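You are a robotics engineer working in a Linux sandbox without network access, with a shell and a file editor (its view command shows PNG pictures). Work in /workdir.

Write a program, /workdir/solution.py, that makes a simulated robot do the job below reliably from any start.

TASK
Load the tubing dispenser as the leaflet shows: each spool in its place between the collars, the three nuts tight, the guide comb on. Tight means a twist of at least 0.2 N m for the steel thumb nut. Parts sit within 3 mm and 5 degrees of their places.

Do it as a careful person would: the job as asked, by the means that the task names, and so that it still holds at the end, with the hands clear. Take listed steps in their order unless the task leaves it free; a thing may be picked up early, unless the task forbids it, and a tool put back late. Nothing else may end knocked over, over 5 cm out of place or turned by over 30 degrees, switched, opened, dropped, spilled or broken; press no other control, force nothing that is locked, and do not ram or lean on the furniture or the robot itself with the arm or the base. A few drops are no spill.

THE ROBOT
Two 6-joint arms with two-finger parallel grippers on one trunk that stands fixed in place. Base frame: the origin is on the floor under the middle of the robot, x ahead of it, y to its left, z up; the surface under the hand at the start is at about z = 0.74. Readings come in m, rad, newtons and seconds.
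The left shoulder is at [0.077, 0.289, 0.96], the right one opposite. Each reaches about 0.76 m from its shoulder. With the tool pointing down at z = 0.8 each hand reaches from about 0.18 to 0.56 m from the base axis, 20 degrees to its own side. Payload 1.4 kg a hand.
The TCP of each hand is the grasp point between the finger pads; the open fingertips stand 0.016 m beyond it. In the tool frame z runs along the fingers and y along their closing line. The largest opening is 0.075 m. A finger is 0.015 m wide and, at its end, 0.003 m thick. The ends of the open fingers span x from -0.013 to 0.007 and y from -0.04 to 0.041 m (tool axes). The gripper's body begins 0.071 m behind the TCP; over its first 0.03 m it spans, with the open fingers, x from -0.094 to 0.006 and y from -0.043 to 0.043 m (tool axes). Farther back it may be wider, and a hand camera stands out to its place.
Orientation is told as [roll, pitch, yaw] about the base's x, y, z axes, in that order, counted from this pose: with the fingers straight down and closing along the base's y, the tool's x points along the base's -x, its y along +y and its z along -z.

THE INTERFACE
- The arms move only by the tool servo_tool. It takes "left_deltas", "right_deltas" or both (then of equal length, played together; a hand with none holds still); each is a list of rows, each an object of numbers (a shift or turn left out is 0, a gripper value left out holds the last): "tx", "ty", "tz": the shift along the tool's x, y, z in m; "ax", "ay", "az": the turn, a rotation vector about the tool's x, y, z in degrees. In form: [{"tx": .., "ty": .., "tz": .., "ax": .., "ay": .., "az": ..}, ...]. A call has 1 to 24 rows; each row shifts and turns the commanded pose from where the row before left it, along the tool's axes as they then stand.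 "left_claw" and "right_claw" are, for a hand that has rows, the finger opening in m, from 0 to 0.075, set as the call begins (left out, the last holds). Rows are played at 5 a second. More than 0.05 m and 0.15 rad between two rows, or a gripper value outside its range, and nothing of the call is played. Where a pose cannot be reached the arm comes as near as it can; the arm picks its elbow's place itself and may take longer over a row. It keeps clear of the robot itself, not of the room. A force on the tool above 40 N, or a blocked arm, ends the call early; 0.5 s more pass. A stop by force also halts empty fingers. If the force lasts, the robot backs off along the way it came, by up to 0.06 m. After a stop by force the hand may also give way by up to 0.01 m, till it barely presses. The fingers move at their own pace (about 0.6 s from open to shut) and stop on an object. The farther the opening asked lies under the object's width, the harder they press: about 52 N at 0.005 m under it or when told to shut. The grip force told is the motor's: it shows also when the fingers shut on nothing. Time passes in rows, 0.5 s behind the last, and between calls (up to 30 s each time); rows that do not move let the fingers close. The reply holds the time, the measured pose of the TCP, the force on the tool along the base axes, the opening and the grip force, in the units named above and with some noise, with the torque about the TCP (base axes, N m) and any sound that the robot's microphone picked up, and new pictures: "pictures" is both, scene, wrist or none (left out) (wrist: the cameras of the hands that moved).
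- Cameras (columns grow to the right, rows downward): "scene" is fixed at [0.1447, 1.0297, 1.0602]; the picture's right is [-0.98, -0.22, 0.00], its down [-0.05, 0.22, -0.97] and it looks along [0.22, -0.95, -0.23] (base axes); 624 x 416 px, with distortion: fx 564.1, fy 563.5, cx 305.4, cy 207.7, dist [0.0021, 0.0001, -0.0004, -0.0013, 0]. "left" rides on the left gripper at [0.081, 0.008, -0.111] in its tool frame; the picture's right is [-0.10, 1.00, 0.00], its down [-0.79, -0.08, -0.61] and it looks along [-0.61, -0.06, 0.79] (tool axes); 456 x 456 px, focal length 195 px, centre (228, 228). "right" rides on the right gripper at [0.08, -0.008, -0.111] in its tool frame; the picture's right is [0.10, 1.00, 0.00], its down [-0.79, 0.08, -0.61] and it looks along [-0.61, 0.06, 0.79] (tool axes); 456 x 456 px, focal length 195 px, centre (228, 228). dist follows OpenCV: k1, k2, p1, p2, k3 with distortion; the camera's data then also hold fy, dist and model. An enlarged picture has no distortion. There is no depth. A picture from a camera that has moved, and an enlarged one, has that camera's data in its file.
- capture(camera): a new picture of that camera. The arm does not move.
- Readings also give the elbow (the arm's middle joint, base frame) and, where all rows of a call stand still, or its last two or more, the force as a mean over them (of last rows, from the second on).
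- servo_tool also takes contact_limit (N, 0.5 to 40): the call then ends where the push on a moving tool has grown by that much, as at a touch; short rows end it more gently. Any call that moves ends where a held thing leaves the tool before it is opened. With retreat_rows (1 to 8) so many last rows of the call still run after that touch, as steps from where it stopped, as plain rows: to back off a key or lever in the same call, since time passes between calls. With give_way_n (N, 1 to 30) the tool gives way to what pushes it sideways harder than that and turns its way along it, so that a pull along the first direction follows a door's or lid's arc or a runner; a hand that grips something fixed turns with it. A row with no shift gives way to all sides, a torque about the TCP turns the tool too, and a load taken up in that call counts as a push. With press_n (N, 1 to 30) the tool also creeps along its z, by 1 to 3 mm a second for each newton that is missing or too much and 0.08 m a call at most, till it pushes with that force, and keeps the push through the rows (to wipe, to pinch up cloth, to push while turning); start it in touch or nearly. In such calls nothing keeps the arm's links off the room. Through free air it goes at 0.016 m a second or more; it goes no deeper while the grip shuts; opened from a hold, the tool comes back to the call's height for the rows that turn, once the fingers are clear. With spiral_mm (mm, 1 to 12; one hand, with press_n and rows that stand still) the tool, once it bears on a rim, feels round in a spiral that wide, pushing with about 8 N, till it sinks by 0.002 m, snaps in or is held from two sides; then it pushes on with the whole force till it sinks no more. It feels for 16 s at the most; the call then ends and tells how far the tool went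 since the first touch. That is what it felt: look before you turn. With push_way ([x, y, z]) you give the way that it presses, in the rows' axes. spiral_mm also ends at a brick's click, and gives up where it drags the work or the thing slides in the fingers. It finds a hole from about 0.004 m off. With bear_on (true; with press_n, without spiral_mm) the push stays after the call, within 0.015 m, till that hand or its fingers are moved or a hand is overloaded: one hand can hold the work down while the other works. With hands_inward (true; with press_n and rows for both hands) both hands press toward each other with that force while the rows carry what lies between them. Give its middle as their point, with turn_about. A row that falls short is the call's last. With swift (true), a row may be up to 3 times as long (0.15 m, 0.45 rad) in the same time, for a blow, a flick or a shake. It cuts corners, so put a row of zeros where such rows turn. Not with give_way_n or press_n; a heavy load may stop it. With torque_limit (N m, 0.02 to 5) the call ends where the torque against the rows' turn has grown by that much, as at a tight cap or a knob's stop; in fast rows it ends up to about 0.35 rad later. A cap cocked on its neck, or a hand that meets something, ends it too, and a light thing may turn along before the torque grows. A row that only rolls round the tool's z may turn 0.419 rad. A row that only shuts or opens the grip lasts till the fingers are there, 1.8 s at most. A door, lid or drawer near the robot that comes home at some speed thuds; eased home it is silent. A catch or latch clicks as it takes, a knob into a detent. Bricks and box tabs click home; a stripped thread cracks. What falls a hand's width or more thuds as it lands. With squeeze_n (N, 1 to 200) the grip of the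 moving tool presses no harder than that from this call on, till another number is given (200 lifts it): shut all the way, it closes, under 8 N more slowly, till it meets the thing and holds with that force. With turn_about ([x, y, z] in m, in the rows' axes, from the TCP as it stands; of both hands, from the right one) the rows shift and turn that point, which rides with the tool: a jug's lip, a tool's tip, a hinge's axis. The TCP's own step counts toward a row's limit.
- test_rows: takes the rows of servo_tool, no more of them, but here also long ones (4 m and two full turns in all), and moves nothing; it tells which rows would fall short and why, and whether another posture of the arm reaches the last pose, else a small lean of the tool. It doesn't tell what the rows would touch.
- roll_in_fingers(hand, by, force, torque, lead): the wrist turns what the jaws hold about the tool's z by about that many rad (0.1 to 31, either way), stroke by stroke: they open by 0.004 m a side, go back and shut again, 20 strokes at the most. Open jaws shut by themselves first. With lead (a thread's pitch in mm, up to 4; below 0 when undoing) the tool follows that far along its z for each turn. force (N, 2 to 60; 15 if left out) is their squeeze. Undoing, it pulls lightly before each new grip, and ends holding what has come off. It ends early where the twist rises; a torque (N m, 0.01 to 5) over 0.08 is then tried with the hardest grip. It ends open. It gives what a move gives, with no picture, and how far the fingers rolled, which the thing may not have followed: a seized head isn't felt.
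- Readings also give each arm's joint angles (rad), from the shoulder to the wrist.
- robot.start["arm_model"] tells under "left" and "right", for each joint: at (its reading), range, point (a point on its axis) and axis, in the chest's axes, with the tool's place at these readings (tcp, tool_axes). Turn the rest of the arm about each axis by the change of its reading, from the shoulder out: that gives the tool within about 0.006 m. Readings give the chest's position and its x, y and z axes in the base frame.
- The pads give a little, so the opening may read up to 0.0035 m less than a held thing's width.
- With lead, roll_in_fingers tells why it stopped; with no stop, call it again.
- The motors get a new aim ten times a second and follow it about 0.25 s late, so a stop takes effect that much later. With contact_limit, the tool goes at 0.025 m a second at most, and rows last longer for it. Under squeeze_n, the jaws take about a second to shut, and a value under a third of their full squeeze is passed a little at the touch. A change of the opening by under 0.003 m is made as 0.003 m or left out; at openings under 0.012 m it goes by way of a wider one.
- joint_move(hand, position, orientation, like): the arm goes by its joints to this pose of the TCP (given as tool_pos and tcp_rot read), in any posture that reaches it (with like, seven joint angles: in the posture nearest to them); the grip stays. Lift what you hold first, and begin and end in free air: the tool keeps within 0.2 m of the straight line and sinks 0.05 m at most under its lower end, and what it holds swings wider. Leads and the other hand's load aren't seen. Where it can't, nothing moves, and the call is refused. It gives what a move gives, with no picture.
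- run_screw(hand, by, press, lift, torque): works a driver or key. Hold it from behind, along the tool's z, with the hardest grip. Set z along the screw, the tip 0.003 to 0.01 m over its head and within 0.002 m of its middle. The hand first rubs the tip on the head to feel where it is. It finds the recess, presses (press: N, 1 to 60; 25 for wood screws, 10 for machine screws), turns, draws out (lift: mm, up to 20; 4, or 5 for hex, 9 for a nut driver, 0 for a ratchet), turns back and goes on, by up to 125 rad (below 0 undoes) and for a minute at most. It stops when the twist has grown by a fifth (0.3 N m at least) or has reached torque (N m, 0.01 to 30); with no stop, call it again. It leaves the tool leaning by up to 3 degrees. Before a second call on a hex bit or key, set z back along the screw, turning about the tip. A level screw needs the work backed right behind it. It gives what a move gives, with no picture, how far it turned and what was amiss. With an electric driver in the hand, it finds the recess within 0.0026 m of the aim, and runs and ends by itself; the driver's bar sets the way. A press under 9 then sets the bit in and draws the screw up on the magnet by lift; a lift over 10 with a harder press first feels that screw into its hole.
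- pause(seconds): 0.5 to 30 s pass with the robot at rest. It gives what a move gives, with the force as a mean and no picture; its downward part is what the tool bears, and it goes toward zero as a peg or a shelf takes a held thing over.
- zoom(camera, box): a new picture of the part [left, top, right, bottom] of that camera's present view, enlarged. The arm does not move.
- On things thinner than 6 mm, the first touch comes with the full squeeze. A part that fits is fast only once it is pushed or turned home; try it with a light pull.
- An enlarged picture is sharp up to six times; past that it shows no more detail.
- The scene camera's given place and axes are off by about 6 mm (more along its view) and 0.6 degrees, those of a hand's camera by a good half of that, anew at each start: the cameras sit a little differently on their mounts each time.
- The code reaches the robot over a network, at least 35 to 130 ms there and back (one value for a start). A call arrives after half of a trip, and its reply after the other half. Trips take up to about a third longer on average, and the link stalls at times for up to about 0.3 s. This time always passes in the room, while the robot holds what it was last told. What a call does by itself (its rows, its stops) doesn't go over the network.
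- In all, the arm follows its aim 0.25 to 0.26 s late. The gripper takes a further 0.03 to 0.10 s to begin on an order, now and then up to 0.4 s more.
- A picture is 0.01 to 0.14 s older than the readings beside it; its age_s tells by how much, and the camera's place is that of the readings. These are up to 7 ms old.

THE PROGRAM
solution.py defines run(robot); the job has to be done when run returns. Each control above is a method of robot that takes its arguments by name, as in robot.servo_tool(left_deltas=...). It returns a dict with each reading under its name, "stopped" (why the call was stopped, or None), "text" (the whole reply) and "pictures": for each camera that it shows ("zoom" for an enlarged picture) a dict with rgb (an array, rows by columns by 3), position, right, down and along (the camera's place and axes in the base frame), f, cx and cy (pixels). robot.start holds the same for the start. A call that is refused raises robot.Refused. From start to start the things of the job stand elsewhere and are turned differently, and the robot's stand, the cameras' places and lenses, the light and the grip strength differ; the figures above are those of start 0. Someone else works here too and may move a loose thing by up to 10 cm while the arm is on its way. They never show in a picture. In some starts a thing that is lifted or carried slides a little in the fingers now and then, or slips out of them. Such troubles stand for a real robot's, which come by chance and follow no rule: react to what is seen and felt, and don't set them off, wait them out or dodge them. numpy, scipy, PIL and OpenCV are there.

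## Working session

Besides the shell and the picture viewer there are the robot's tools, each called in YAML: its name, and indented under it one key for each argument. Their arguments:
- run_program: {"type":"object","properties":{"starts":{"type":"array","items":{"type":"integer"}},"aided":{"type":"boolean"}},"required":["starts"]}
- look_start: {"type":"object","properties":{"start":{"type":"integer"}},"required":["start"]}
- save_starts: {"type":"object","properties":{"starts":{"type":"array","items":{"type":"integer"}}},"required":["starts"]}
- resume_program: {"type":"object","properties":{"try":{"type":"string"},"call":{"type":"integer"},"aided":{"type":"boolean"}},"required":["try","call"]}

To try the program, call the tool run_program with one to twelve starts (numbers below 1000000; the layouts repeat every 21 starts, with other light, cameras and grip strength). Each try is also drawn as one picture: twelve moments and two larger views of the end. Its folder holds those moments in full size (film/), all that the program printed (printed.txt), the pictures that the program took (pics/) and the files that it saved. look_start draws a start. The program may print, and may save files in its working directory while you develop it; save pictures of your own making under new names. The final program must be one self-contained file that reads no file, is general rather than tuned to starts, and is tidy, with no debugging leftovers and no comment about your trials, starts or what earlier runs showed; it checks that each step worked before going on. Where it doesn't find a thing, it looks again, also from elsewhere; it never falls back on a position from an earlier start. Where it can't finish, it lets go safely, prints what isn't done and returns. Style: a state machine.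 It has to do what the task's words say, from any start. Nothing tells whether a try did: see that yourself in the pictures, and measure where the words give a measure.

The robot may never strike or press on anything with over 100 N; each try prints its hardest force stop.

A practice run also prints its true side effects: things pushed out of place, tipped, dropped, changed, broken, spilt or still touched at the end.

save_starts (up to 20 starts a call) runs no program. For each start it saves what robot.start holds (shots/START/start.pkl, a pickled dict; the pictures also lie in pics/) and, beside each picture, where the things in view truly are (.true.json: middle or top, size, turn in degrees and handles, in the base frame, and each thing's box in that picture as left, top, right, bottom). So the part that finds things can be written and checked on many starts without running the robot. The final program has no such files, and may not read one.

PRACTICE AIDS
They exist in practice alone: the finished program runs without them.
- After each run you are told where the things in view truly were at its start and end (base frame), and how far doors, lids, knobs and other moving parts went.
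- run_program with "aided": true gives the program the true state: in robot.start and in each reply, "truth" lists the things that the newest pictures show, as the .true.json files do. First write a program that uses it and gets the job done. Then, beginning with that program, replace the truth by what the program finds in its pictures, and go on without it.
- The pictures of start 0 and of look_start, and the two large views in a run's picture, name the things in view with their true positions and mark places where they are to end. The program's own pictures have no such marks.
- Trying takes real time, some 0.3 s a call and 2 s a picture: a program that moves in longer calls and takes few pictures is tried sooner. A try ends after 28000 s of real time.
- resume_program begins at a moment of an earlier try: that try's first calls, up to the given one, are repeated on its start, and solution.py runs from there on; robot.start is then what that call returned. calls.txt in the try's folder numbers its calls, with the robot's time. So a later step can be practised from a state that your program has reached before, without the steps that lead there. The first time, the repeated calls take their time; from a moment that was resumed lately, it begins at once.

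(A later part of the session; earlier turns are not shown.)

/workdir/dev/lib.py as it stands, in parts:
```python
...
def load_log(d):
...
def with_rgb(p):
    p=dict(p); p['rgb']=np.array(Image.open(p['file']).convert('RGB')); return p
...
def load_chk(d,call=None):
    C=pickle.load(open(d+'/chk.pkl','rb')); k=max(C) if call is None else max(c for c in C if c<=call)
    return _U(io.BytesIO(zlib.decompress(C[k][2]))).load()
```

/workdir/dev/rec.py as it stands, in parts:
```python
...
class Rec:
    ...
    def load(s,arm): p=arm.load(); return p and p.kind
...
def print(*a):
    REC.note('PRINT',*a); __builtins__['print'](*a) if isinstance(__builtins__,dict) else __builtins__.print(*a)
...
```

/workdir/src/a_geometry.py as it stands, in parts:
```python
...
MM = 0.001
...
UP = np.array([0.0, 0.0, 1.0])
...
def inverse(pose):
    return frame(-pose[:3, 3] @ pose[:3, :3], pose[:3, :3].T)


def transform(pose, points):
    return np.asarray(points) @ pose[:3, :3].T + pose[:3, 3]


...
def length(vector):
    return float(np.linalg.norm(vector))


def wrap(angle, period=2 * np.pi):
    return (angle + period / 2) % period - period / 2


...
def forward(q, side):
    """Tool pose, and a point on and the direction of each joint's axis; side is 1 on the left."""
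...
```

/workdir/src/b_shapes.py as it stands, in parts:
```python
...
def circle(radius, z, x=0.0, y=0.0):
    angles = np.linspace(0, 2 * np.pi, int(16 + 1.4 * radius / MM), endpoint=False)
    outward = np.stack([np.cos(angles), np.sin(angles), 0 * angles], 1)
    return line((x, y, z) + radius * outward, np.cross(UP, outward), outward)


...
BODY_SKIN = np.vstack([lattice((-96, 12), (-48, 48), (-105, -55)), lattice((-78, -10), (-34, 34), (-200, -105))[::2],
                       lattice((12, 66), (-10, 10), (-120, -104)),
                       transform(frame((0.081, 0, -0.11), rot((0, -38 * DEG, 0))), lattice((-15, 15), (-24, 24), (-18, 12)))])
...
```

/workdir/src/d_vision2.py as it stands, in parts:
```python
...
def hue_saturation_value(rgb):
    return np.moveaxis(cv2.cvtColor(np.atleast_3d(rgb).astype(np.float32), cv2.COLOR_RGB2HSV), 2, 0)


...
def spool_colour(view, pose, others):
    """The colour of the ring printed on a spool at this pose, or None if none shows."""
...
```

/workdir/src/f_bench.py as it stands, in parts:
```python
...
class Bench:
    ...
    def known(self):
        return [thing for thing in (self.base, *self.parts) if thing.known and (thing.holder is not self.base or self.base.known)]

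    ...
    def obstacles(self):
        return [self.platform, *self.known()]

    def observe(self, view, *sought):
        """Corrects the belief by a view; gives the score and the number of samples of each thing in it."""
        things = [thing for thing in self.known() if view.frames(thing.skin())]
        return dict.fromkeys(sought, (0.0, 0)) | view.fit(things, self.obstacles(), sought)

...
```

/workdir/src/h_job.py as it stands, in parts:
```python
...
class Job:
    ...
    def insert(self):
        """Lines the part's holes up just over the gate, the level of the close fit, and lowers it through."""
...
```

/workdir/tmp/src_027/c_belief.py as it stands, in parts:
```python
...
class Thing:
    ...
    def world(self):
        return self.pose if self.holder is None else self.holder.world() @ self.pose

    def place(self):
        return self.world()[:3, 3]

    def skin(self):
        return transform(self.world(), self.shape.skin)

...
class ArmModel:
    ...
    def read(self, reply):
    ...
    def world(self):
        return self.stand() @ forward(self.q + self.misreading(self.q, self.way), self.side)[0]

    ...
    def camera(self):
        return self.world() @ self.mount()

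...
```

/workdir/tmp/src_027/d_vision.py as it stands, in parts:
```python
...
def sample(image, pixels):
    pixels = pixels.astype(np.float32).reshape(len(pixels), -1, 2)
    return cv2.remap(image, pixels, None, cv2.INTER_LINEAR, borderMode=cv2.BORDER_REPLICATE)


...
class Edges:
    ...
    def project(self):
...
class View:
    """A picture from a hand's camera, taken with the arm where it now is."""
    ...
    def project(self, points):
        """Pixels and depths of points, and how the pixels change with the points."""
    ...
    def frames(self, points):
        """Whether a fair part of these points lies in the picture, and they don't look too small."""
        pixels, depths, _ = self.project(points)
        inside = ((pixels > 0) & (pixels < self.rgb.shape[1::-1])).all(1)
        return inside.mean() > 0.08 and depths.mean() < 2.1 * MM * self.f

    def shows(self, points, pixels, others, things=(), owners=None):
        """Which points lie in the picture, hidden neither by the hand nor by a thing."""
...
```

```bash
cd /workdir; cat dev/rec.py dev/x.py dev/res.py dev/n.sh dev/ov.py dev/disc.py dev/lib.py dev/build.sh dev/ed.py; grep -n "def spool_colour" -A22 tmp/src_027/d_vision2.py; cat tmp/c1.py; ls runs
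```

```text
# ---- dev recorder
import pickle as _pk, traceback as _tb, time as _time, os as _os, sys as _sys, base64 as _b64, zlib as _zl, io as _io
np.set_printoptions(precision=1,suppress=True,linewidth=220)
class Rec:
    def __init__(s,robot):
        s._r=robot; s.start=robot.start; s.Refused=robot.Refused; s.log=[('start',{},s._strip(robot.start))]; s.notes=[]; s.truth=robot.start.get('truth'); s.lines=[]; s.base=0; s.fits=[]; s.chk={}
    def n(s): return s.base+len(s.log)-1
    def note(s,*a):
        s.lines.append('[%d] '%s.n()+' '.join(('%.2f'%x if isinstance(x,float) else str(x)) for x in a))
    def load(s,arm): p=arm.load(); return p and p.kind
    def _strip(s,r):
        r=dict(r); r.pop('arm_model',None)
        if 'pictures' in r: r['pictures']={k:{a:b for a,b in p.items() if a!='rgb'} for k,p in r['pictures'].items()}
        return r
    def __getattr__(s,n):
        if n.startswith('__'): raise AttributeError(n)
        f=getattr(s._r,n)
        def g(**kw):
            try: r=f(**kw)
            except s.Refused as e:
                s.log.append((n,kw,str(e))); s.note('REFUSED',str(e)); raise
            s.log.append((n,kw,s._strip(r)))
            if r.get('truth'): s.truth=r['truth']
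            if r.get('stopped'): s.note('STOPPED',r['stopped'])
            for l in r.get('text','').split('\n'):
                if 'sound' in l or 'heard' in l: s.note('SOUND',l)
            return r
        return g
_fit=View.fit
def _fit2(self,things,others,sought=()):
    r=_fit(self,things,others,sought)
    if hasattr(self,'last'):
        e,h=self.last; REC.fits.append((REC.n(),e.pixels.astype(np.float16),(h>0.4)))
    if sought: REC.note('   fit',' '.join('%s %.2f/%d'%(t.kind,*r[t]) for t in r if t in sought),'|',' '.join('%s %.2f/%d'%(t.kind[:5],*r[t]) for t in r if t not in sought and r[t][1] and r[t][0]<0.42))
    return r
View.fit=_fit2
class _P(_pk.Pickler):
    def persistent_id(s,o):
        if o is REC: return 'robot'
        if isinstance(o,Shape):
            for k,v in SHAPES.items(): 
                if v is o: return 'shape:'+k
        if o is PLATFORM: return 'class:PLATFORM'
        if isinstance(o,type) and globals().get(o.__name__) is o: return 'class:'+o.__name__
class _U(_pk.Unpickler):
    def persistent_load(s,p):
        return REC if p=='robot' else SHAPES[p[6:]] if p.startswith('shape:') else globals()[p[6:]]
def _dump(job):
    st=job.state; job.state=st.__name__; keep=[a.reply for a in job.bench.arms]
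    for a in job.bench.arms: a.reply=REC._strip(a.reply)
    f=_io.BytesIO(); _P(f).dump(job); job.state=st
    for a,k in zip(job.bench.arms,keep): a.reply=k
    return _zl.compress(f.getvalue())
def print(*a):
    REC.note('PRINT',*a); __builtins__['print'](*a) if isinstance(__builtins__,dict) else __builtins__.print(*a)
RESUME=None; STOP=lambda job: False; HOOK=None
def run(robot):
    global REC
    REC=Rec(robot); t0=_time.time(); job=None
    try:
        if RESUME:
            REC.base=RESUME[0]; job=_U(_io.BytesIO(_zl.decompress(_b64.b64decode(RESUME[1])))).load(); job.state=getattr(job,job.state)
        else: job=Job(REC)
        REC.job=job
        if HOOK: HOOK(job)
        while job.state is not None and not STOP(job):
            nm=REC.state=job.state.__name__; p=job.plan
            REC.note('==',nm,len(job.placed),*((p.part.kind,p.arm.name,'tilt %.0f'%(180-lean_of(p.grasp.hand)/DEG),'merit %.2f'%p.merit,p.aim,(p.goal.pose[:2,3]*100) if p.aim!='seat' else '','lean %.0f'%(lean_of(p.goal.pose)/DEG),p.grasp.hand[1,3]*1000) if nm=='approach' else ()))
            if nm in ('choose','tighten','carry','start_nut','recover','gauge_nut','approach'): REC.chk[REC.n()]=(nm,len(job.placed),_dump(job))
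            job.state=job.step() if hasattr(job,'step') else job.state()
        if job.state is not None: REC.chk[REC.n()]=(job.state.__name__,len(job.placed),_dump(job))
    except Exception: print(_tb.format_exc()[-700:])
    _pk.dump((REC.log,REC.notes),open('log.pkl','wb')); _pk.dump((REC.base,REC.fits),open('fits.pkl','wb')); _pk.dump(REC.chk,open('chk.pkl','wb')); open('notes.txt','w').write('\n'.join(REC.lines)+'\n')
    print('placed',len(job.placed) if job else 0,'tight',len(job.tight),'calls',REC.n(),'real %.0f s'%(_time.time()-t0))
MOST_TROUBLES=5
# res.py RUN [call] : writes dev/r.py with the checkpoint at or before call
import sys,pickle,base64
C=pickle.load(open('/workdir/runs/'+sys.argv[1]+'/chk.pkl','rb'))
if len(sys.argv)<3: print({k:v[:2] for k,v in C.items()}); sys.exit()
k=max(c for c in C if c<=int(sys.argv[2])); print(k,C[k][:2])
open('/workdir/dev/r.py','w').write('RESUME=(%d,%r)\n'%(k,base64.b64encode(C[k][2]).decode()))
#!/bin/bash
# n.sh RUN [from-pattern]: condensed notes
sed -n "/${2:-==}/,\$p" /workdir/runs/$1*/notes.txt | grep -v "== \(choose\|carry\|insert\|release\|check\)" | grep -v "fit .* \(0\.[789]\|1\.0\).*| $" | cut -c1-150
# ov.py RUN call call ... : overlays of fits -> tmp/a.png
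import sys; sys.path.insert(0,'/workdir/dev')
from lib import *
d='/workdir/runs/'+sys.argv[1]; log,_=load_log(d); base,fits=pickle.load(open(d+'/fits.pkl','rb'))
args=sys.argv[2:]; plain='-p' in args; args=[a for a in args if a!='-p']
calls=[c for a in args for c in (range(int(a.split('-')[0]),int(a.split('-')[1])+1) if '-' in a else [int(a)])]
ims=[]
for c in calls:
    r=log[c-base][2]
    if not isinstance(r,dict): continue
    for k,p in r.get('pictures',{}).items():
        im=cv2.resize(with_rgb(p)['rgb'],(456,456)).copy(); F=[f for f in fits if f[0]==c]
        if F and not plain:
            for (u,v),h in zip(F[-1][1].astype(float),F[-1][2]): cv2.circle(im,(int(u+.5),int(v+.5)),1,(0,255,0) if h else (255,0,255),-1)
        cv2.putText(im,str(c),(4,16),0,0.55,(255,255,0),2); ims.append(im)
save('/workdir/tmp/a.png',ims,min(4,len(ims)))
# disc.py RUN call kind: candidates in a picture, using the checkpointed job's arm errors
import sys; sys.path.insert(0,'/workdir/dev')
from lib import *
def view_at(d,call,job=None):
    log,_=load_log(d); base=pickle.load(open(d+'/fits.pkl','rb'))[0]; job=job or load_chk(d)
    r=log[call-base][2]; (k,p),=r['pictures'].items()
    last=next(x[2] for x in log[call-base::-1] if isinstance(x[2],dict) and 'left_joint angles' in x[2])
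    for a in job.bench.arms: a.read(last)
    arm=min(job.bench.arms,key=lambda a:length(a.camera()[:3,3]-p['position']))
    return job,View(arm,with_rgb(p))
if __name__=='__main__':
    d='/workdir/runs/'+sys.argv[1]; ims=[]
    for c in sys.argv[3:]:
        job,v=view_at(d,int(c)); kind=sys.argv[2]; im=v.rgb.copy()
        for m,pose in (round_candidates if SHAPES[kind].round else long_candidates)(v,kind):
            print(c,v.arm.name,'%.2f'%m,pose[:3,3],spool_colour(v,pose,job.bench.obstacles()) if kind=='spool' else '')
            u=v.project(lifted(pose,SHAPES[kind].height)[None,:3,3])[0][0]; cv2.circle(im,tuple(int(x) for x in u),3,(255,0,255),-1)
        ims.append(im)
    save('/workdir/tmp/a.png',ims,min(3,len(ims)))
import glob, sys, pickle, time
import numpy as np, cv2
np.set_printoptions(precision=2,suppress=True,linewidth=220)
for _f in sorted(glob.glob('/workdir/src/*.py')): exec(compile(open(_f).read(),_f,'exec'),globals())
def draw(view,k=2):
    im=cv2.resize(view.rgb,None,fx=k,fy=k,interpolation=cv2.INTER_CUBIC)
    if hasattr(view,'last'):
        e,h=view.last
        for (u,v),w in zip(e.pixels,h): cv2.circle(im,(int((u+.5)*k),int((v+.5)*k)),1,(0,255,0) if w>0.4 else (255,0,0),-1)
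    return im
def save(name,ims,cols=2):
    ims=list(ims)
    while len(ims)%cols: ims.append(np.zeros_like(ims[0]))
    cv2.imwrite(name,np.vstack([np.hstack(ims[i:i+cols]) for i in range(0,len(ims),cols)])[...,::-1])
def kind_of(name):
    for k,v in (('brass','brass collar'),('spacer','spacer'),('white','white collar'),('spool','spool'),('nut','nut'),('bar','bar'),('comb','comb')):
        if k in name: return v
from PIL import Image
import os
def load_log(d):
    log,notes=pickle.load(open(d+'/log.pkl','rb'))
    fs=sorted(glob.glob(d+'/pics/*.png'),key=lambda f:int(os.path.basename(f).split('_')[0]))
    for i,(n,kw,r) in enumerate(log):
        if isinstance(r,dict):
            for k,p in r.get('pictures',{}).items():
                f=next((f for f in fs if f.endswith('_'+k+'.png')),None); p['file']=f
                if f: fs.remove(f)
    return log,notes
def with_rgb(p):
    p=dict(p); p['rgb']=np.array(Image.open(p['file']).convert('RGB')); return p
import io, zlib
class _U(pickle.Unpickler):
    def persistent_load(s,p): return None if p=='robot' else SHAPES[p[6:]] if p.startswith('shape:') else globals()[p[6:]]
def load_chk(d,call=None):
    C=pickle.load(open(d+'/chk.pkl','rb')); k=max(C) if call is None else max(c for c in C if c<=call)
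    return _U(io.BytesIO(zlib.decompress(C[k][2]))).load()
#!/bin/bash
# build.sh [extra files appended after src]
cd /workdir; cat src/*.py "$@" > solution.py; python3 -m py_compile solution.py && wc -l solution.py
def sub(p,*pairs):
    p='/workdir/src/'+p; s=open(p).read()
    for a,b in zip(pairs[::2],pairs[1::2]):
        if isinstance(a,tuple):
            i=s.index(a[0]); j=s.index(a[1],i) if a[1] else len(s); s=s[:i]+b+s[j:]
        else:
            assert s.count(a)==1,(a,s.count(a)); s=s.replace(a,b)
    open(p,'w').write(s)
126:def spool_colour(view, pose, others):
127-    """The colour of the tubing on a spool that stands at this pose, or None if too little of it shows."""
128-    toward = transform(inverse(pose), view.arm.camera()[:3, 3])
129-    angles, heights = np.meshgrid(np.arctan2(toward[1], toward[0]) + np.linspace(-0.9, 0.9, 9), np.linspace(12, 28, 5))
130-    points = transform(pose, np.dstack([26.5 * np.cos(angles), 26.5 * np.sin(angles), heights]).reshape(-1, 3) * MM)
131-    pixels = view.project(points)[0]
132-    pixels = pixels[view.shows(points, pixels, others)]
133-    if len(pixels) < 12:
134-        return None
135-    hue, saturation, value = hue_saturation_value(sample(view.rgb, pixels))
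136-    shares = {name: np.mean((np.abs(wrap(hue - wanted, 360)) < within) & (saturation > 0.25))
137-              for name, (wanted, within) in SPOOL_HUES.items()}
138-    shares["black"] = np.mean((saturation < 0.25) & (value < 110))
139-    return next((name for name, share in shares.items() if share > 0.6), None)
140-
141-
142-def bar_holes_show(view, pose):
143-    """Whether two of the three holes of a bar at this pose stand out from its face."""
144-    holes_and_face = [sample(view.rgb, view.project(transform(pose, [(0, (y + beside) * MM, BAR.height) for y in RODS]))[0])
145-                      for beside in (0, 11, -11)]
146-    hole, *face = np.array(holes_and_face, float).mean(axis=(2, 3))
147-    return np.count_nonzero(hole < 0.85 * np.min(face, axis=0)) >= 2
148-
import sys; sys.path.insert(0,'/workdir/dev')
from lib import *
from disc import view_at
R={}
for s in (0,5,7,9,11,14,19):
    d=f'/workdir/runs/027_start{s}'; log,_=load_log(d); C=pickle.load(open(d+'/chk.pkl','rb')); k=min(C); job=load_chk(d,k)
    for c in range(1,k+1):
        if log[c][0]!='capture': continue
        _,v=view_at(d,c,job)
        for t in job.bench.known():
            if t.kind=='spool' and v.frames(t.skin()):
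                t.doubt(RESTING*.5); sc,n=v.fit([t],job.bench.obstacles(),[t])[t]
                if sc<0.42: continue
                pts=transform(t.world(),circle(25.2*MM,36*MM)[:,:3]); px=v.project(pts)[0]; px=px[v.shows(pts,px,[])]
                if len(px)<25: continue
                face=sample(v.rgb,v.project(transform(t.world(),circle(20*MM,36*MM)[:,:3]))[0]).reshape(-1,3); ring=sample(v.rgb,px).reshape(-1,3)
                rel=np.median(ring,0)/np.median(face,0)
                h,sa,va=hue_saturation_value(rel.reshape(1,1,3))
                R.setdefault(t.colour,[]).append((h.item(),sa.item(),va.item(),spool_colour(v,t.world(),job.bench.obstacles())==t.colour))
for k,v in R.items():
    v=np.array(v); v[:,0]=np.where(v[:,0]>300,v[:,0]-360,v[:,0]); print(k,len(v),v.min(0),v.max(0),v.mean(0))
002_start0
003_start0
004_start0
005_start0
006_start0
006_start16
007_start16
008_start0
008_start1
008_start10
008_start11
008_start2
008_start3
008_start4
008_start5
008_start6
008_start7
008_start8
008_start9
009_start16
010_start0
010_start19
010_start2
010_start4
010_start7
010_start8
011_start13
012_start13
013_start13
014_start13
015_start13
016_start13
017_start13
018_start13
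019_start13
020_start13
021_start13
022_start13
023_start13
024_start13
025_start13
026_start13
027_start0
027_start11
027_start14
027_start19
027_start3
027_start5
027_start7
027_start9
028_start0
028_start1
028_start10
028_start12
028_start15
028_start16
028_start2
028_start3
028_start4
028_start6
028_start7
028_start8
029_start0
```

```bash
cd /workdir; grep -n "SPOOL_HUES" tmp/src_027/d_vision2.py | head -2; cat > tmp/t0.py <<'E'
import sys; sys.path.insert(0,'/workdir/dev')
from lib import *
log,_=load_log('/workdir/runs/028_start4')
for t in log[0][2]['truth']: print({k:v for k,v in t.items() if k!='box'})
E
python3 tmp/t0.py | cut -c1-260; nproc; free -g
```

```text
5:SPOOL_HUES = {"red": (351, 20), "orange": (23, 12), "yellow": (52, 17), "green": (130, 40), "blue": (222, 35)}
137:              for name, (wanted, within) in SPOOL_HUES.items()}
{'name': 'brass foot collar', 'centre': [0.359, -0.244, 0.75], 'size': [0.026, 0.026, 0.012], 'yaw': -90.0, 'tilt': 0, 'foot_top_z': [0.744, 0.756]}
{'name': 'brass foot collar', 'centre': [0.359, -0.306, 0.75], 'size': [0.026, 0.026, 0.012], 'yaw': -90.0, 'tilt': 0, 'foot_top_z': [0.744, 0.756]}
{'name': 'brass foot collar', 'centre': [0.359, -0.368, 0.75], 'size': [0.026, 0.026, 0.012], 'yaw': -90.0, 'tilt': 0, 'foot_top_z': [0.744, 0.756]}
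{'name': 'black tubing spool', 'centre': [0.409, 0.387, 0.762], 'size': [0.056, 0.056, 0.036], 'yaw': -27.0, 'tilt': 0, 'foot_top_z': [0.744, 0.78]}
{'name': 'red tubing spool', 'centre': [0.311, 0.311, 0.762], 'size': [0.056, 0.056, 0.036], 'yaw': 173.0, 'tilt': 0, 'foot_top_z': [0.744, 0.78]}
{'name': 'blue tubing spool', 'centre': [0.497, 0.376, 0.762], 'size': [0.056, 0.056, 0.036], 'yaw': 13.0, 'tilt': 0, 'foot_top_z': [0.744, 0.78]}
{'name': 'black spacer', 'centre': [0.421, -0.244, 0.753], 'size': [0.028, 0.028, 0.018], 'yaw': -90.0, 'tilt': 0, 'foot_top_z': [0.744, 0.762]}
{'name': 'black spacer', 'centre': [0.421, -0.306, 0.753], 'size': [0.028, 0.028, 0.018], 'yaw': -90.0, 'tilt': 0, 'foot_top_z': [0.744, 0.762]}
{'name': 'black spacer', 'centre': [0.421, -0.368, 0.753], 'size': [0.028, 0.028, 0.018], 'yaw': -90.0, 'tilt': 0, 'foot_top_z': [0.744, 0.762]}
{'name': 'yellow tubing spool', 'centre': [0.486, 0.289, 0.762], 'size': [0.056, 0.056, 0.036], 'yaw': -107.0, 'tilt': 0, 'foot_top_z': [0.744, 0.78]}
{'name': 'green tubing spool', 'centre': [0.322, 0.398, 0.762], 'size': [0.056, 0.056, 0.036], 'yaw': -67.0, 'tilt': 0, 'foot_top_z': [0.744, 0.78]}
{'name': 'orange tubing spool', 'centre': [0.398, 0.3, 0.762], 'size': [0.056, 0.056, 0.036], 'yaw': -147.0, 'tilt': 0, 'foot_top_z': [0.744, 0.78]}
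{'name': 'white brake collar', 'centre': [0.483, -0.244, 0.75], 'size': [0.032, 0.032, 0.012], 'yaw': -90.0, 'tilt': 0, 'foot_top_z': [0.744, 0.756]}
{'name': 'white brake collar', 'centre': [0.483, -0.306, 0.75], 'size': [0.032, 0.032, 0.012], 'yaw': -90.0, 'tilt': 0, 'foot_top_z': [0.744, 0.756]}
{'name': 'white brake collar', 'centre': [0.483, -0.368, 0.75], 'size': [0.032, 0.032, 0.012], 'yaw': -90.0, 'tilt': 0, 'foot_top_z': [0.744, 0.756]}
{'name': 'top bar', 'centre': [0.559, -0.027, 0.746], 'size': [0.216, 0.026, 0.012], 'yaw': -80.0, 'tilt': 0, 'foot_top_z': [0.74, 0.752]}
2
               total        used        free      shared  buff/cache   available
Mem:               3           0           3           0           0           3
Swap:              0           0           0
```

```bash
cd /workdir; python3 dev/ov.py 028_start4 117 198; grep -n "PRINT" runs/028_start*/notes.txt | cut -c1-170 | head -70
```

```text
runs/028_start0/notes.txt:89:[72] PRINT Step 1: the fingers did not get the brass collar.
runs/028_start0/notes.txt:146:[134] PRINT Step 1: the fingers did not get the brass collar.
runs/028_start0/notes.txt:205:[196] PRINT Step 1: the fingers did not get the brass collar.
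runs/028_start0/notes.txt:252:[245] PRINT Step 1: the fingers did not get the brass collar.
runs/028_start0/notes.txt:274:[270] PRINT Step 1: the fingers did not get the brass collar.
runs/028_start0/notes.txt:296:[295] PRINT Step 1: the fingers did not get the brass collar.
runs/028_start0/notes.txt:299:[298] PRINT Not done. Not in place: brass collar, brass collar, brass collar, black spool, red spool, blue spool, spacer, spacer, spacer, ye
runs/028_start1/notes.txt:170:[128] PRINT Step 5: the spool is not where it was.
runs/028_start1/notes.txt:432:[353] PRINT Step 16: the base is not where it was.
runs/028_start1/notes.txt:465:[377] PRINT Step 16: the base is not where it was.
runs/028_start1/notes.txt:482:[394] PRINT Step 16: the base is not where it was.
runs/028_start1/notes.txt:499:[411] PRINT Step 16: the base is not where it was.
runs/028_start1/notes.txt:516:[428] PRINT Step 16: the base is not where it was.
runs/028_start1/notes.txt:533:[445] PRINT Step 16: the base is not where it was.
runs/028_start1/notes.txt:538:[453] PRINT Not done. Not in place: bar, nut, nut, nut, comb. Nuts not tight: 3.
runs/028_start10/notes.txt:170:[134] PRINT Step 5: the right arm has no clear way.
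runs/028_start10/notes.txt:214:[174] PRINT Step 5: the right arm has no clear way.
runs/028_start10/notes.txt:258:[214] PRINT Step 5: the right arm has no clear way.
runs/028_start10/notes.txt:302:[254] PRINT Step 5: the right arm has no clear way.
runs/028_start10/notes.txt:346:[294] PRINT Step 5: the right arm has no clear way.
runs/028_start10/notes.txt:390:[334] PRINT Step 5: the right arm has no clear way.
runs/028_start10/notes.txt:392:[336] PRINT Not done. Not in place: red spool, blue spool, spacer, spacer, spacer, yellow spool, green spool, orange spool, white collar, w
runs/028_start12/notes.txt:192:[150] PRINT Step 6: the spool is not where it was.
runs/028_start12/notes.txt:743:[717] PRINT The dispenser is loaded.
runs/028_start15/notes.txt:201:[150] PRINT Step 6: the spool is not where it was.
runs/028_start15/notes.txt:668:[641] PRINT Step 20: the fingers did not get the comb.
runs/028_start15/notes.txt:692:[671] PRINT Step 20: the fingers did not get the comb.
runs/028_start15/notes.txt:706:[682] PRINT Step 20: the comb is not where it was.
runs/028_start15/notes.txt:731:[712] PRINT Step 20: the fingers did not get the comb.
runs/028_start15/notes.txt:756:[741] PRINT Step 20: the fingers did not get the comb.
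runs/028_start15/notes.txt:780:[771] PRINT Step 20: the fingers did not get the comb.
runs/028_start15/notes.txt:783:[774] PRINT Not done. Not in place: comb. Nuts not tight: 0.
runs/028_start16/notes.txt:179:[139] PRINT Step 5: no spool is to be found.
runs/028_start16/notes.txt:225:[181] PRINT Step 5: no spool is to be found.
runs/028_start16/notes.txt:270:[223] PRINT Step 5: no spool is to be found.
runs/028_start16/notes.txt:315:[265] PRINT Step 5: no spool is to be found.
runs/028_start16/notes.txt:360:[307] PRINT Step 5: no spool is to be found.
runs/028_start16/notes.txt:405:[349] PRINT Step 5: no spool is to be found.
runs/028_start16/notes.txt:407:[351] PRINT Not done. Not in place: red spool, blue spool, spacer, spacer, spacer, yellow spool, green spool, orange spool, white collar, w
runs/028_start2/notes.txt:148:[112] PRINT Step 4: no spool is to be found.
runs/028_start2/notes.txt:192:[153] PRINT Step 4: no spool is to be found.
runs/028_start2/notes.txt:236:[194] PRINT Step 4: no spool is to be found.
runs/028_start2/notes.txt:280:[235] PRINT Step 4: no spool is to be found.
runs/028_start2/notes.txt:324:[276] PRINT Step 4: no spool is to be found.
runs/028_start2/notes.txt:368:[317] PRINT Step 4: no spool is to be found.
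runs/028_start2/notes.txt:370:[319] PRINT Not done. Not in place: black spool, red spool, blue spool, spacer, spacer, spacer, yellow spool, green spool, orange spool, whi
runs/028_start3/notes.txt:152:[116] PRINT Step 4: the spool is not where it was.
runs/028_start3/notes.txt:241:[196] PRINT Step 6: no spool is to be found.
runs/028_start3/notes.txt:286:[238] PRINT Step 6: no spool is to be found.
runs/028_start3/notes.txt:331:[280] PRINT Step 6: no spool is to be found.
runs/028_start3/notes.txt:345:[290] PRINT Step 6: the spool is not where it was.
runs/028_start3/notes.txt:390:[332] PRINT Step 6: no spool is to be found.
runs/028_start3/notes.txt:435:[374] PRINT Step 6: no spool is to be found.
runs/028_start3/notes.txt:437:[376] PRINT Not done. Not in place: blue spool, spacer, spacer, spacer, yellow spool, green spool, orange spool, white collar, white collar,
runs/028_start4/notes.txt:149:[117] PRINT Step 4: the spool is not where it was.
runs/028_start4/notes.txt:241:[198] PRINT Step 6: the spool is not where it was.
runs/028_start4/notes.txt:287:[240] PRINT Step 6: no spool is to be found.
runs/028_start4/notes.txt:332:[282] PRINT Step 6: no spool is to be found.
runs/028_start4/notes.txt:377:[324] PRINT Step 6: no spool is to be found.
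runs/028_start4/notes.txt:422:[366] PRINT Step 6: no spool is to be found.
runs/028_start4/notes.txt:467:[408] PRINT Step 6: no spool is to be found.
runs/028_start4/notes.txt:469:[410] PRINT Not done. Not in place: blue spool, spacer, spacer, spacer, yellow spool, green spool, orange spool, white collar, white collar,
runs/028_start6/notes.txt:196:[150] PRINT Step 6: the spool is not where it was.
runs/028_start6/notes.txt:750:[729] PRINT The dispenser is loaded.
runs/028_start7/notes.txt:176:[126] PRINT Step 5: no spool is to be found.
runs/028_start7/notes.txt:221:[168] PRINT Step 5: no spool is to be found.
runs/028_start7/notes.txt:266:[210] PRINT Step 5: no spool is to be found.
runs/028_start7/notes.txt:311:[252] PRINT Step 5: no spool is to be found.
runs/028_start7/notes.txt:347:[284] PRINT Step 5: the spool is not where it was.
runs/028_start7/notes.txt:392:[326] PRINT Step 5: no spool is to be found.
```

View /workdir/tmp/a.png

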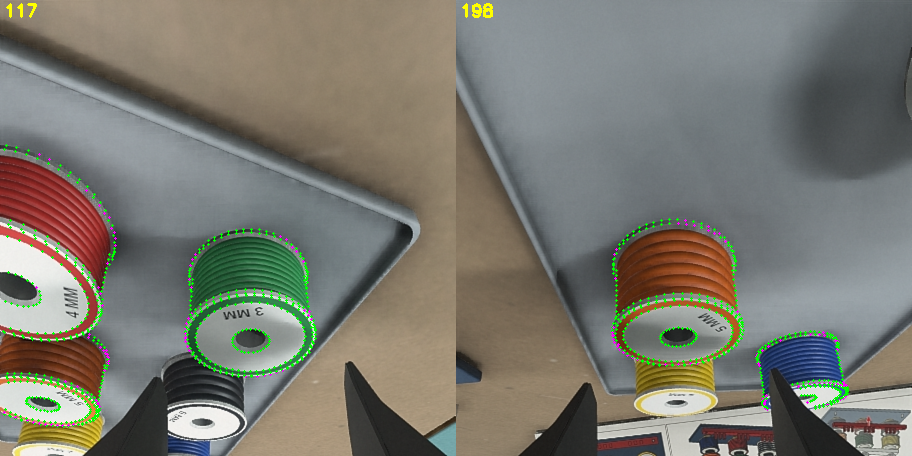

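```bash
cd /workdir; cat > tmp/c2.py <<'E'
import sys; sys.path.insert(0,'/workdir/dev')
from lib import *
def views(d,upto):
    log,_=load_log(d); C=pickle.load(open(d+'/chk.pkl','rb')); ks=sorted(C); cur=None
    for c in range(1,min(upto,len(log))):
        r=log[c][2]
        if not isinstance(r,dict) or not r.get('pictures'): continue
        k=max([x for x in ks if x<c],default=ks[0])
        if k!=cur: job=load_chk(d,k); cur=k
        (nm,p),=r['pictures'].items()
        last=next(x[2] for x in log[c::-1] if isinstance(x[2],dict) and 'left_joint angles' in x[2])
        for a in job.bench.arms: a.read(last)
        arm=min(job.bench.arms,key=lambda a:length(a.camera()[:3,3]-p['position']))
        yield c,job,View(arm,with_rgb(p)),r.get('truth',[])
out=[]
for d in sys.argv[2:]:
  for c,job,v,truth in views('/workdir/runs/'+d,300):
    sp=[t for t in job.bench.known() if t.kind=='spool' and v.frames(t.skin())]
    if not sp: continue
    sc=job.bench.observe(v,sp[0])
    for t in sp:
        s,n=sc.get(t,(0,0))
        if s<0.42 or n<=25: continue
        tr=[x for x in truth if 'spool' in x['name']]
        if not tr: continue
        x=min(tr,key=lambda x:length(np.array(x['centre'])-t.place()-UP*0.018))
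        if length(np.array(x['centre'])-t.place()-UP*0.018)>0.035: continue
        pose=t.world(); others=[o for o in job.bench.obstacles() if o is not t]
        toward = transform(inverse(pose), v.arm.camera()[:3, 3])
        angles, heights = np.meshgrid(np.arctan2(toward[1], toward[0]) + np.linspace(-0.9, 0.9, 9), np.linspace(6, 30, 7))
        points = transform(pose, np.dstack([26.7 * np.cos(angles), 26.7 * np.sin(angles), heights]).reshape(-1, 3) * MM)
        px=v.project(points)[0]; seen=v.shows(points,px,others,[t],np.zeros(len(px),int))
        side=sample(v.rgb,px)[:,0][seen]
        out.append(dict(run=d,call=c,true=x['name'].split()[0],side=side,ring=spool_colour(v,pose,job.bench.obstacles()),score=s,n=n,span=np.ptp(px.reshape(7,9,2)[:,4],axis=0).max(),size=v.f*0.056/v.project(pose[None,:3,3])[1][0]))
  print(d,len(out),flush=True)
pickle.dump(out,open('/workdir/tmp/'+sys.argv[1],'wb'))
E
(timeout 560 python3 tmp/c2.py col1.pkl 028_start1 028_start4 028_start6 028_start7 028_start10 028_start12 &
timeout 560 python3 tmp/c2.py col2.pkl 028_start15 028_start16 028_start2 028_start3 028_start8 028_start0; wait)
```

```text
028_start1 135
028_start15 122
028_start16 207
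028_start4 330
028_start2 300
028_start6 443
028_start3 451
028_start7 630
028_start8 597
028_start10 803
028_start0 650
028_start12 925
```

```bash
cd /workdir; cat > tmp/c3.py <<'E'
import sys; sys.path.insert(0,'/workdir/dev')
from lib import *
from collections import Counter
D=pickle.load(open('tmp/col1.pkl','rb'))+pickle.load(open('tmp/col2.pkl','rb'))
H={"red": (351, 20), "orange": (23, 12), "yellow": (52, 17), "green": (130, 40), "blue": (222, 35)}
def side(px):
    if len(px)<16: return None
    hue,s,v=hue_saturation_value(px[None])
    sh={n:np.mean((np.abs(wrap(hue-w,360))<k)&(s>0.25)) for n,(w,k) in H.items()}
    sh['black']=np.mean((s<0.25)&(v<110))
    return next((n for n,x in sh.items() if x>0.6),None)
for d in D: d['s']=side(d['side'])
for m in ('s','ring'):
    print(m,Counter((d['true'],d[m]) for d in D if d[m]!=d['true']),len(D))
for d in D:
    if d['s'] not in (None,d['true']) or d['ring'] not in (None,d['true']): print(d['run'],d['call'],d['true'],d['s'],d['ring'],'%.2f'%d['score'],d['n'],len(d['side']),'span %.0f size %.0f'%(d['span'],d['size']))
print(Counter((d['true'],d['ring']) for d in D if d['s'] is None))
for c in H.keys()|{'black'}:
    a=np.array([np.median(hue_saturation_value(np.median(d['side'],0)[None,None]).reshape(3,1),1) for d in D if d['true']==c and len(d['side'])>=16 and d['span']>5]); a[:,0]=wrap(a[:,0]-120,360)+120
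    print(c,len(a),np.percentile(a,[0,2,50,98,100],axis=0).T.round(2).tolist())
E
python3 tmp/c3.py | cut -c1-250
```

```text
s Counter({('black', None): 78, ('red', None): 64, ('green', None): 59, ('orange', None): 49, ('blue', None): 39, ('yellow', None): 28}) 1575
ring Counter({('black', None): 71, ('red', None): 49, ('orange', None): 43, ('green', None): 35, ('blue', None): 31, ('yellow', None): 27, ('red', 'orange'): 13, ('black', 'blue'): 12, ('green', 'black'): 10, ('blue', 'black'): 9, ('orange', 'yellow'
028_start1 136 orange orange yellow 0.72 197 48 span 34 size 83
028_start1 138 orange orange yellow 0.79 120 37 span 68 size 155
028_start1 243 black black yellow 0.67 242 63 span 40 size 150
028_start4 37 red red orange 0.44 302 63 span 8 size 27
028_start4 39 red red orange 0.48 295 63 span 9 size 29
028_start4 84 blue None black 0.51 304 63 span 11 size 28
028_start4 212 blue None black 0.54 154 38 span 10 size 27
028_start4 296 blue None black 0.53 152 38 span 10 size 27
028_start6 257 black black yellow 0.66 245 63 span 40 size 147
028_start6 275 red red orange 0.64 243 63 span 41 size 153
028_start6 293 blue blue red 0.65 244 63 span 42 size 158
028_start7 5 orange orange red 0.48 302 63 span 10 size 30
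028_start7 39 orange orange red 0.44 302 63 span 9 size 30
028_start7 156 orange orange red 0.43 302 63 span 10 size 30
028_start10 17 black None blue 0.50 298 63 span 6 size 30
028_start10 51 black None blue 0.43 298 63 span 6 size 30
028_start10 88 blue blue black 0.63 263 41 span 12 size 29
028_start10 106 blue blue black 0.58 262 36 span 15 size 37
028_start10 137 green green yellow 0.54 263 43 span 13 size 30
028_start10 150 black None blue 0.50 276 63 span 6 size 32
028_start10 167 black None blue 0.53 273 63 span 7 size 32
028_start10 177 green green black 0.55 263 43 span 13 size 29
028_start10 179 green green black 0.51 251 35 span 13 size 29
028_start10 190 black None blue 0.54 276 63 span 6 size 32
028_start10 192 black black blue 0.57 276 63 span 8 size 34
028_start10 207 black None blue 0.50 273 63 span 7 size 32
028_start10 217 green green black 0.59 263 43 span 13 size 29
028_start10 219 green green black 0.60 252 35 span 13 size 29
028_start10 230 black None blue 0.54 276 63 span 6 size 32
028_start10 232 black black blue 0.55 277 63 span 8 size 34
028_start10 247 black None blue 0.54 274 63 span 7 size 32
028_start10 257 green green black 0.57 263 43 span 13 size 30
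028_start10 259 green green black 0.57 251 35 span 13 size 29
028_start10 270 black None blue 0.50 276 63 span 6 size 31
028_start10 272 black black blue 0.56 277 63 span 8 size 34
028_start10 297 green green black 0.55 263 43 span 13 size 30
028_start10 299 green green black 0.58 251 35 span 13 size 29
028_start12 5 green green black 0.52 208 44 span 9 size 27
028_start12 39 green green black 0.50 219 45 span 9 size 27
028_start12 289 red red orange 0.62 241 63 span 42 size 158
028_start15 271 red red yellow 0.62 242 63 span 36 size 154
028_start16 109 blue blue black 0.49 309 63 span 15 size 35
028_start16 146 blue None black 0.43 283 63 span 17 size 38
028_start16 259 blue blue black 0.45 303 63 span 8 size 27
028_start2 153 red red orange 0.44 299 63 span 7 size 27
028_start3 103 orange orange yellow 0.51 304 63 span 17 size 43
028_start3 181 orange orange yellow 0.67 196 48 span 35 size 84
028_start3 199 red red orange 0.60 278 63 span 28 size 59
028_start3 226 red red orange 0.44 280 63 span 10 size 29
028_start3 230 red red orange 0.46 146 48 span 9 size 26
028_start3 238 red red orange 0.53 150 41 span 8 size 27
028_start3 268 red red orange 0.49 280 63 span 10 size 29
028_start3 280 red red orange 0.52 147 41 span 8 size 27
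028_start3 287 red red orange 0.60 277 63 span 28 size 59
028_start8 62 blue blue black 0.49 281 63 span 14 size 32
028_start8 158 red red orange 0.43 302 63 span 9 size 27
Counter({('black', None): 44, ('green', 'green'): 39, ('red', None): 34, ('red', 'red'): 30, ('orange', None): 26, ('black', 'black'): 25, ('blue', 'blue'): 24, ('orange', 'orange'): 23, ('green', None): 20, ('yellow', None): 15, ('yellow', 'yellow')
orange 190 [[14.84, 15.78, 19.45, 23.25, 26.52], [0.54, 0.59, 0.72, 0.79, 0.81], [69.0, 78.56, 129.0, 212.08, 254.0]]
blue 213 [[42.0, 91.92, 221.62, 226.38, 230.87], [0.08, 0.2, 0.64, 0.71, 0.71], [48.0, 66.0, 107.0, 195.32, 216.0]]
black 341 [[-60.0, -8.0, 210.0, 260.0, 270.0], [0.0, 0.0, 0.07, 0.26, 0.29], [20.0, 22.8, 41.0, 75.4, 233.0]]
green 105 [[123.75, 125.72, 136.0, 145.01, 145.71], [0.22, 0.29, 0.51, 0.61, 0.63], [54.0, 55.16, 83.0, 154.28, 196.0]]
red 233 [[-8.0, -2.26, 1.67, 4.42, 5.45], [0.36, 0.44, 0.66, 0.73, 0.76], [65.0, 70.64, 120.0, 224.24, 252.0]]
yellow 188 [[44.1, 45.24, 47.76, 54.05, 58.15], [0.59, 0.63, 0.72, 0.81, 0.82], [107.0, 115.0, 159.5, 245.78, 255.0]]
```

```bash
cd /workdir; cat > tmp/w1.py <<'E'
import sys; sys.path.insert(0,'/workdir/dev')
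from lib import *
import json
log,_=load_log('/workdir/runs/028_start0'); r=log[0][2]
p=with_rgb(r['pictures']['scene']); k=3
im=cv2.resize(p['rgb'],None,fx=k,fy=k,interpolation=cv2.INTER_CUBIC); raw=im.copy()
def proj(P):
    d=np.atleast_2d(P)-p['position']; z=d@p['along']
    return np.stack([p['cx']+p['f']*(d@p['right'])/z,p['cy']+p['f']*(d@p['down'])/z],1)*k
for name,side in (('left',1),):
    q=np.delete(r[name+'_joint angles'],2); pose,pts,ax=forward(q,side)
    for u in proj(transform(pose,BODY_SKIN)): cv2.circle(im,tuple(int(x) for x in u),1,(0,255,0),-1)
    for u in proj(np.vstack([pts,pose[:3,3]])): cv2.circle(im,tuple(int(x) for x in u),5,(255,0,255),-1)
    for s in np.arange(-0.1,0.11,0.02): cv2.circle(im,tuple(int(x) for x in proj(pts[4]+s*ax[4])[0]),3,(255,255,0) if s>0 else (0,255,255),-1)
    print(pts,ax,proj(pts))
cv2.imwrite('tmp/a.png',np.hstack([raw[:700,500:1300],im[:700,500:1300]])[...,::-1])
E
python3 tmp/w1.py; ls runs/028_start15/film | head -20
```

```text
[[0.06 0.3  0.96]
 [0.08 0.29 0.96]
 [0.15 0.24 1.21]
 [0.36 0.1  1.21]
 [0.36 0.1  1.13]
 [0.36 0.1  1.13]] [[-0.   -0.   -1.  ]
 [ 0.55  0.83  0.  ]
 [ 0.55  0.83  0.  ]
 [ 0.55  0.83  0.  ]
 [ 0.83 -0.55  0.01]
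 [-0.02 -0.    1.  ]] [[1508.67  475.89]
 [1464.04  470.96]
 [1314.17 -133.34]
 [ 905.04  -62.64]
 [ 903.96   84.16]
 [ 903.96   84.16]]
00_0s.png
01_58s.png
02_108s.png
03_153s.png
04_240s.png
05_380s.png
06_595s.png
07_785s.png
08_972s.png
09_1142s.png
10_1406s.png
11_1648s.png
```

View /workdir/tmp/a.png

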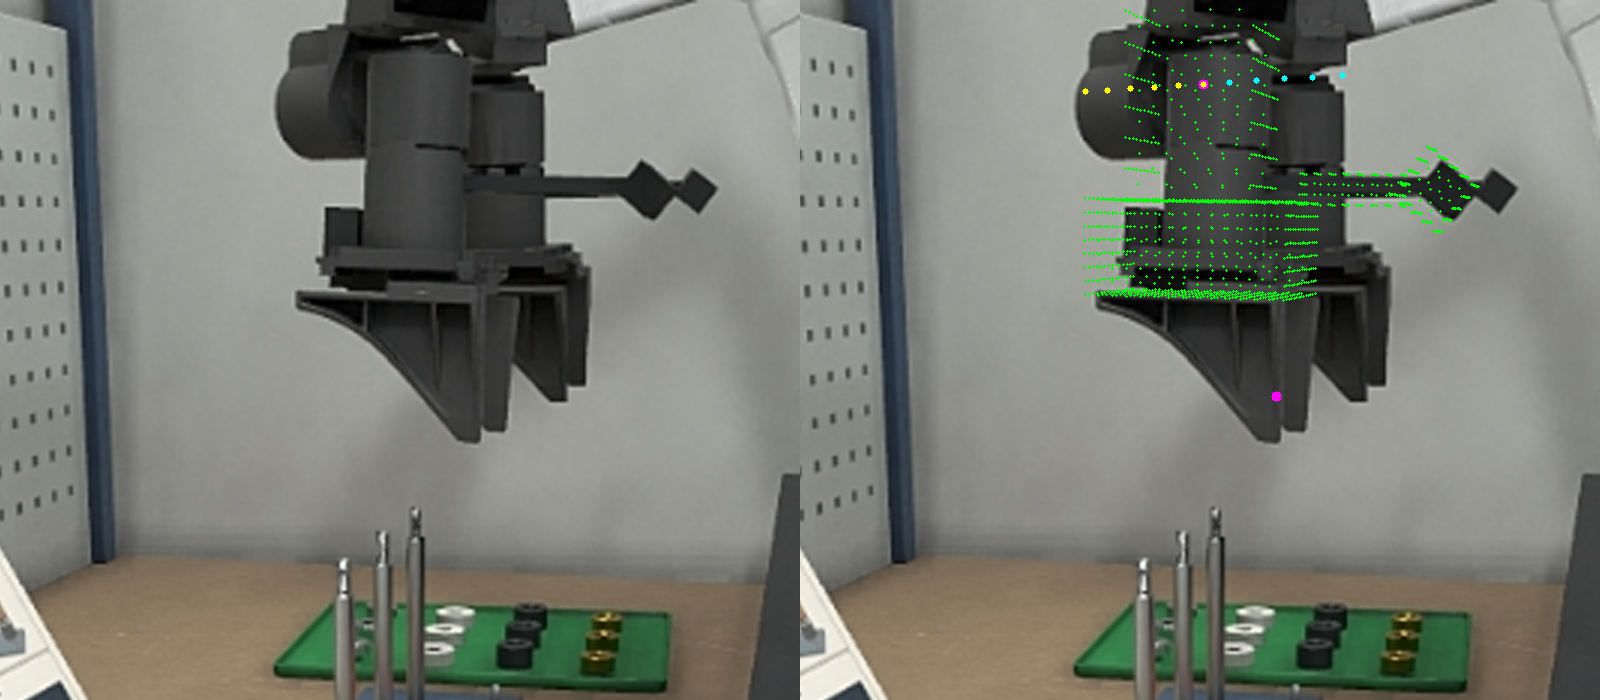

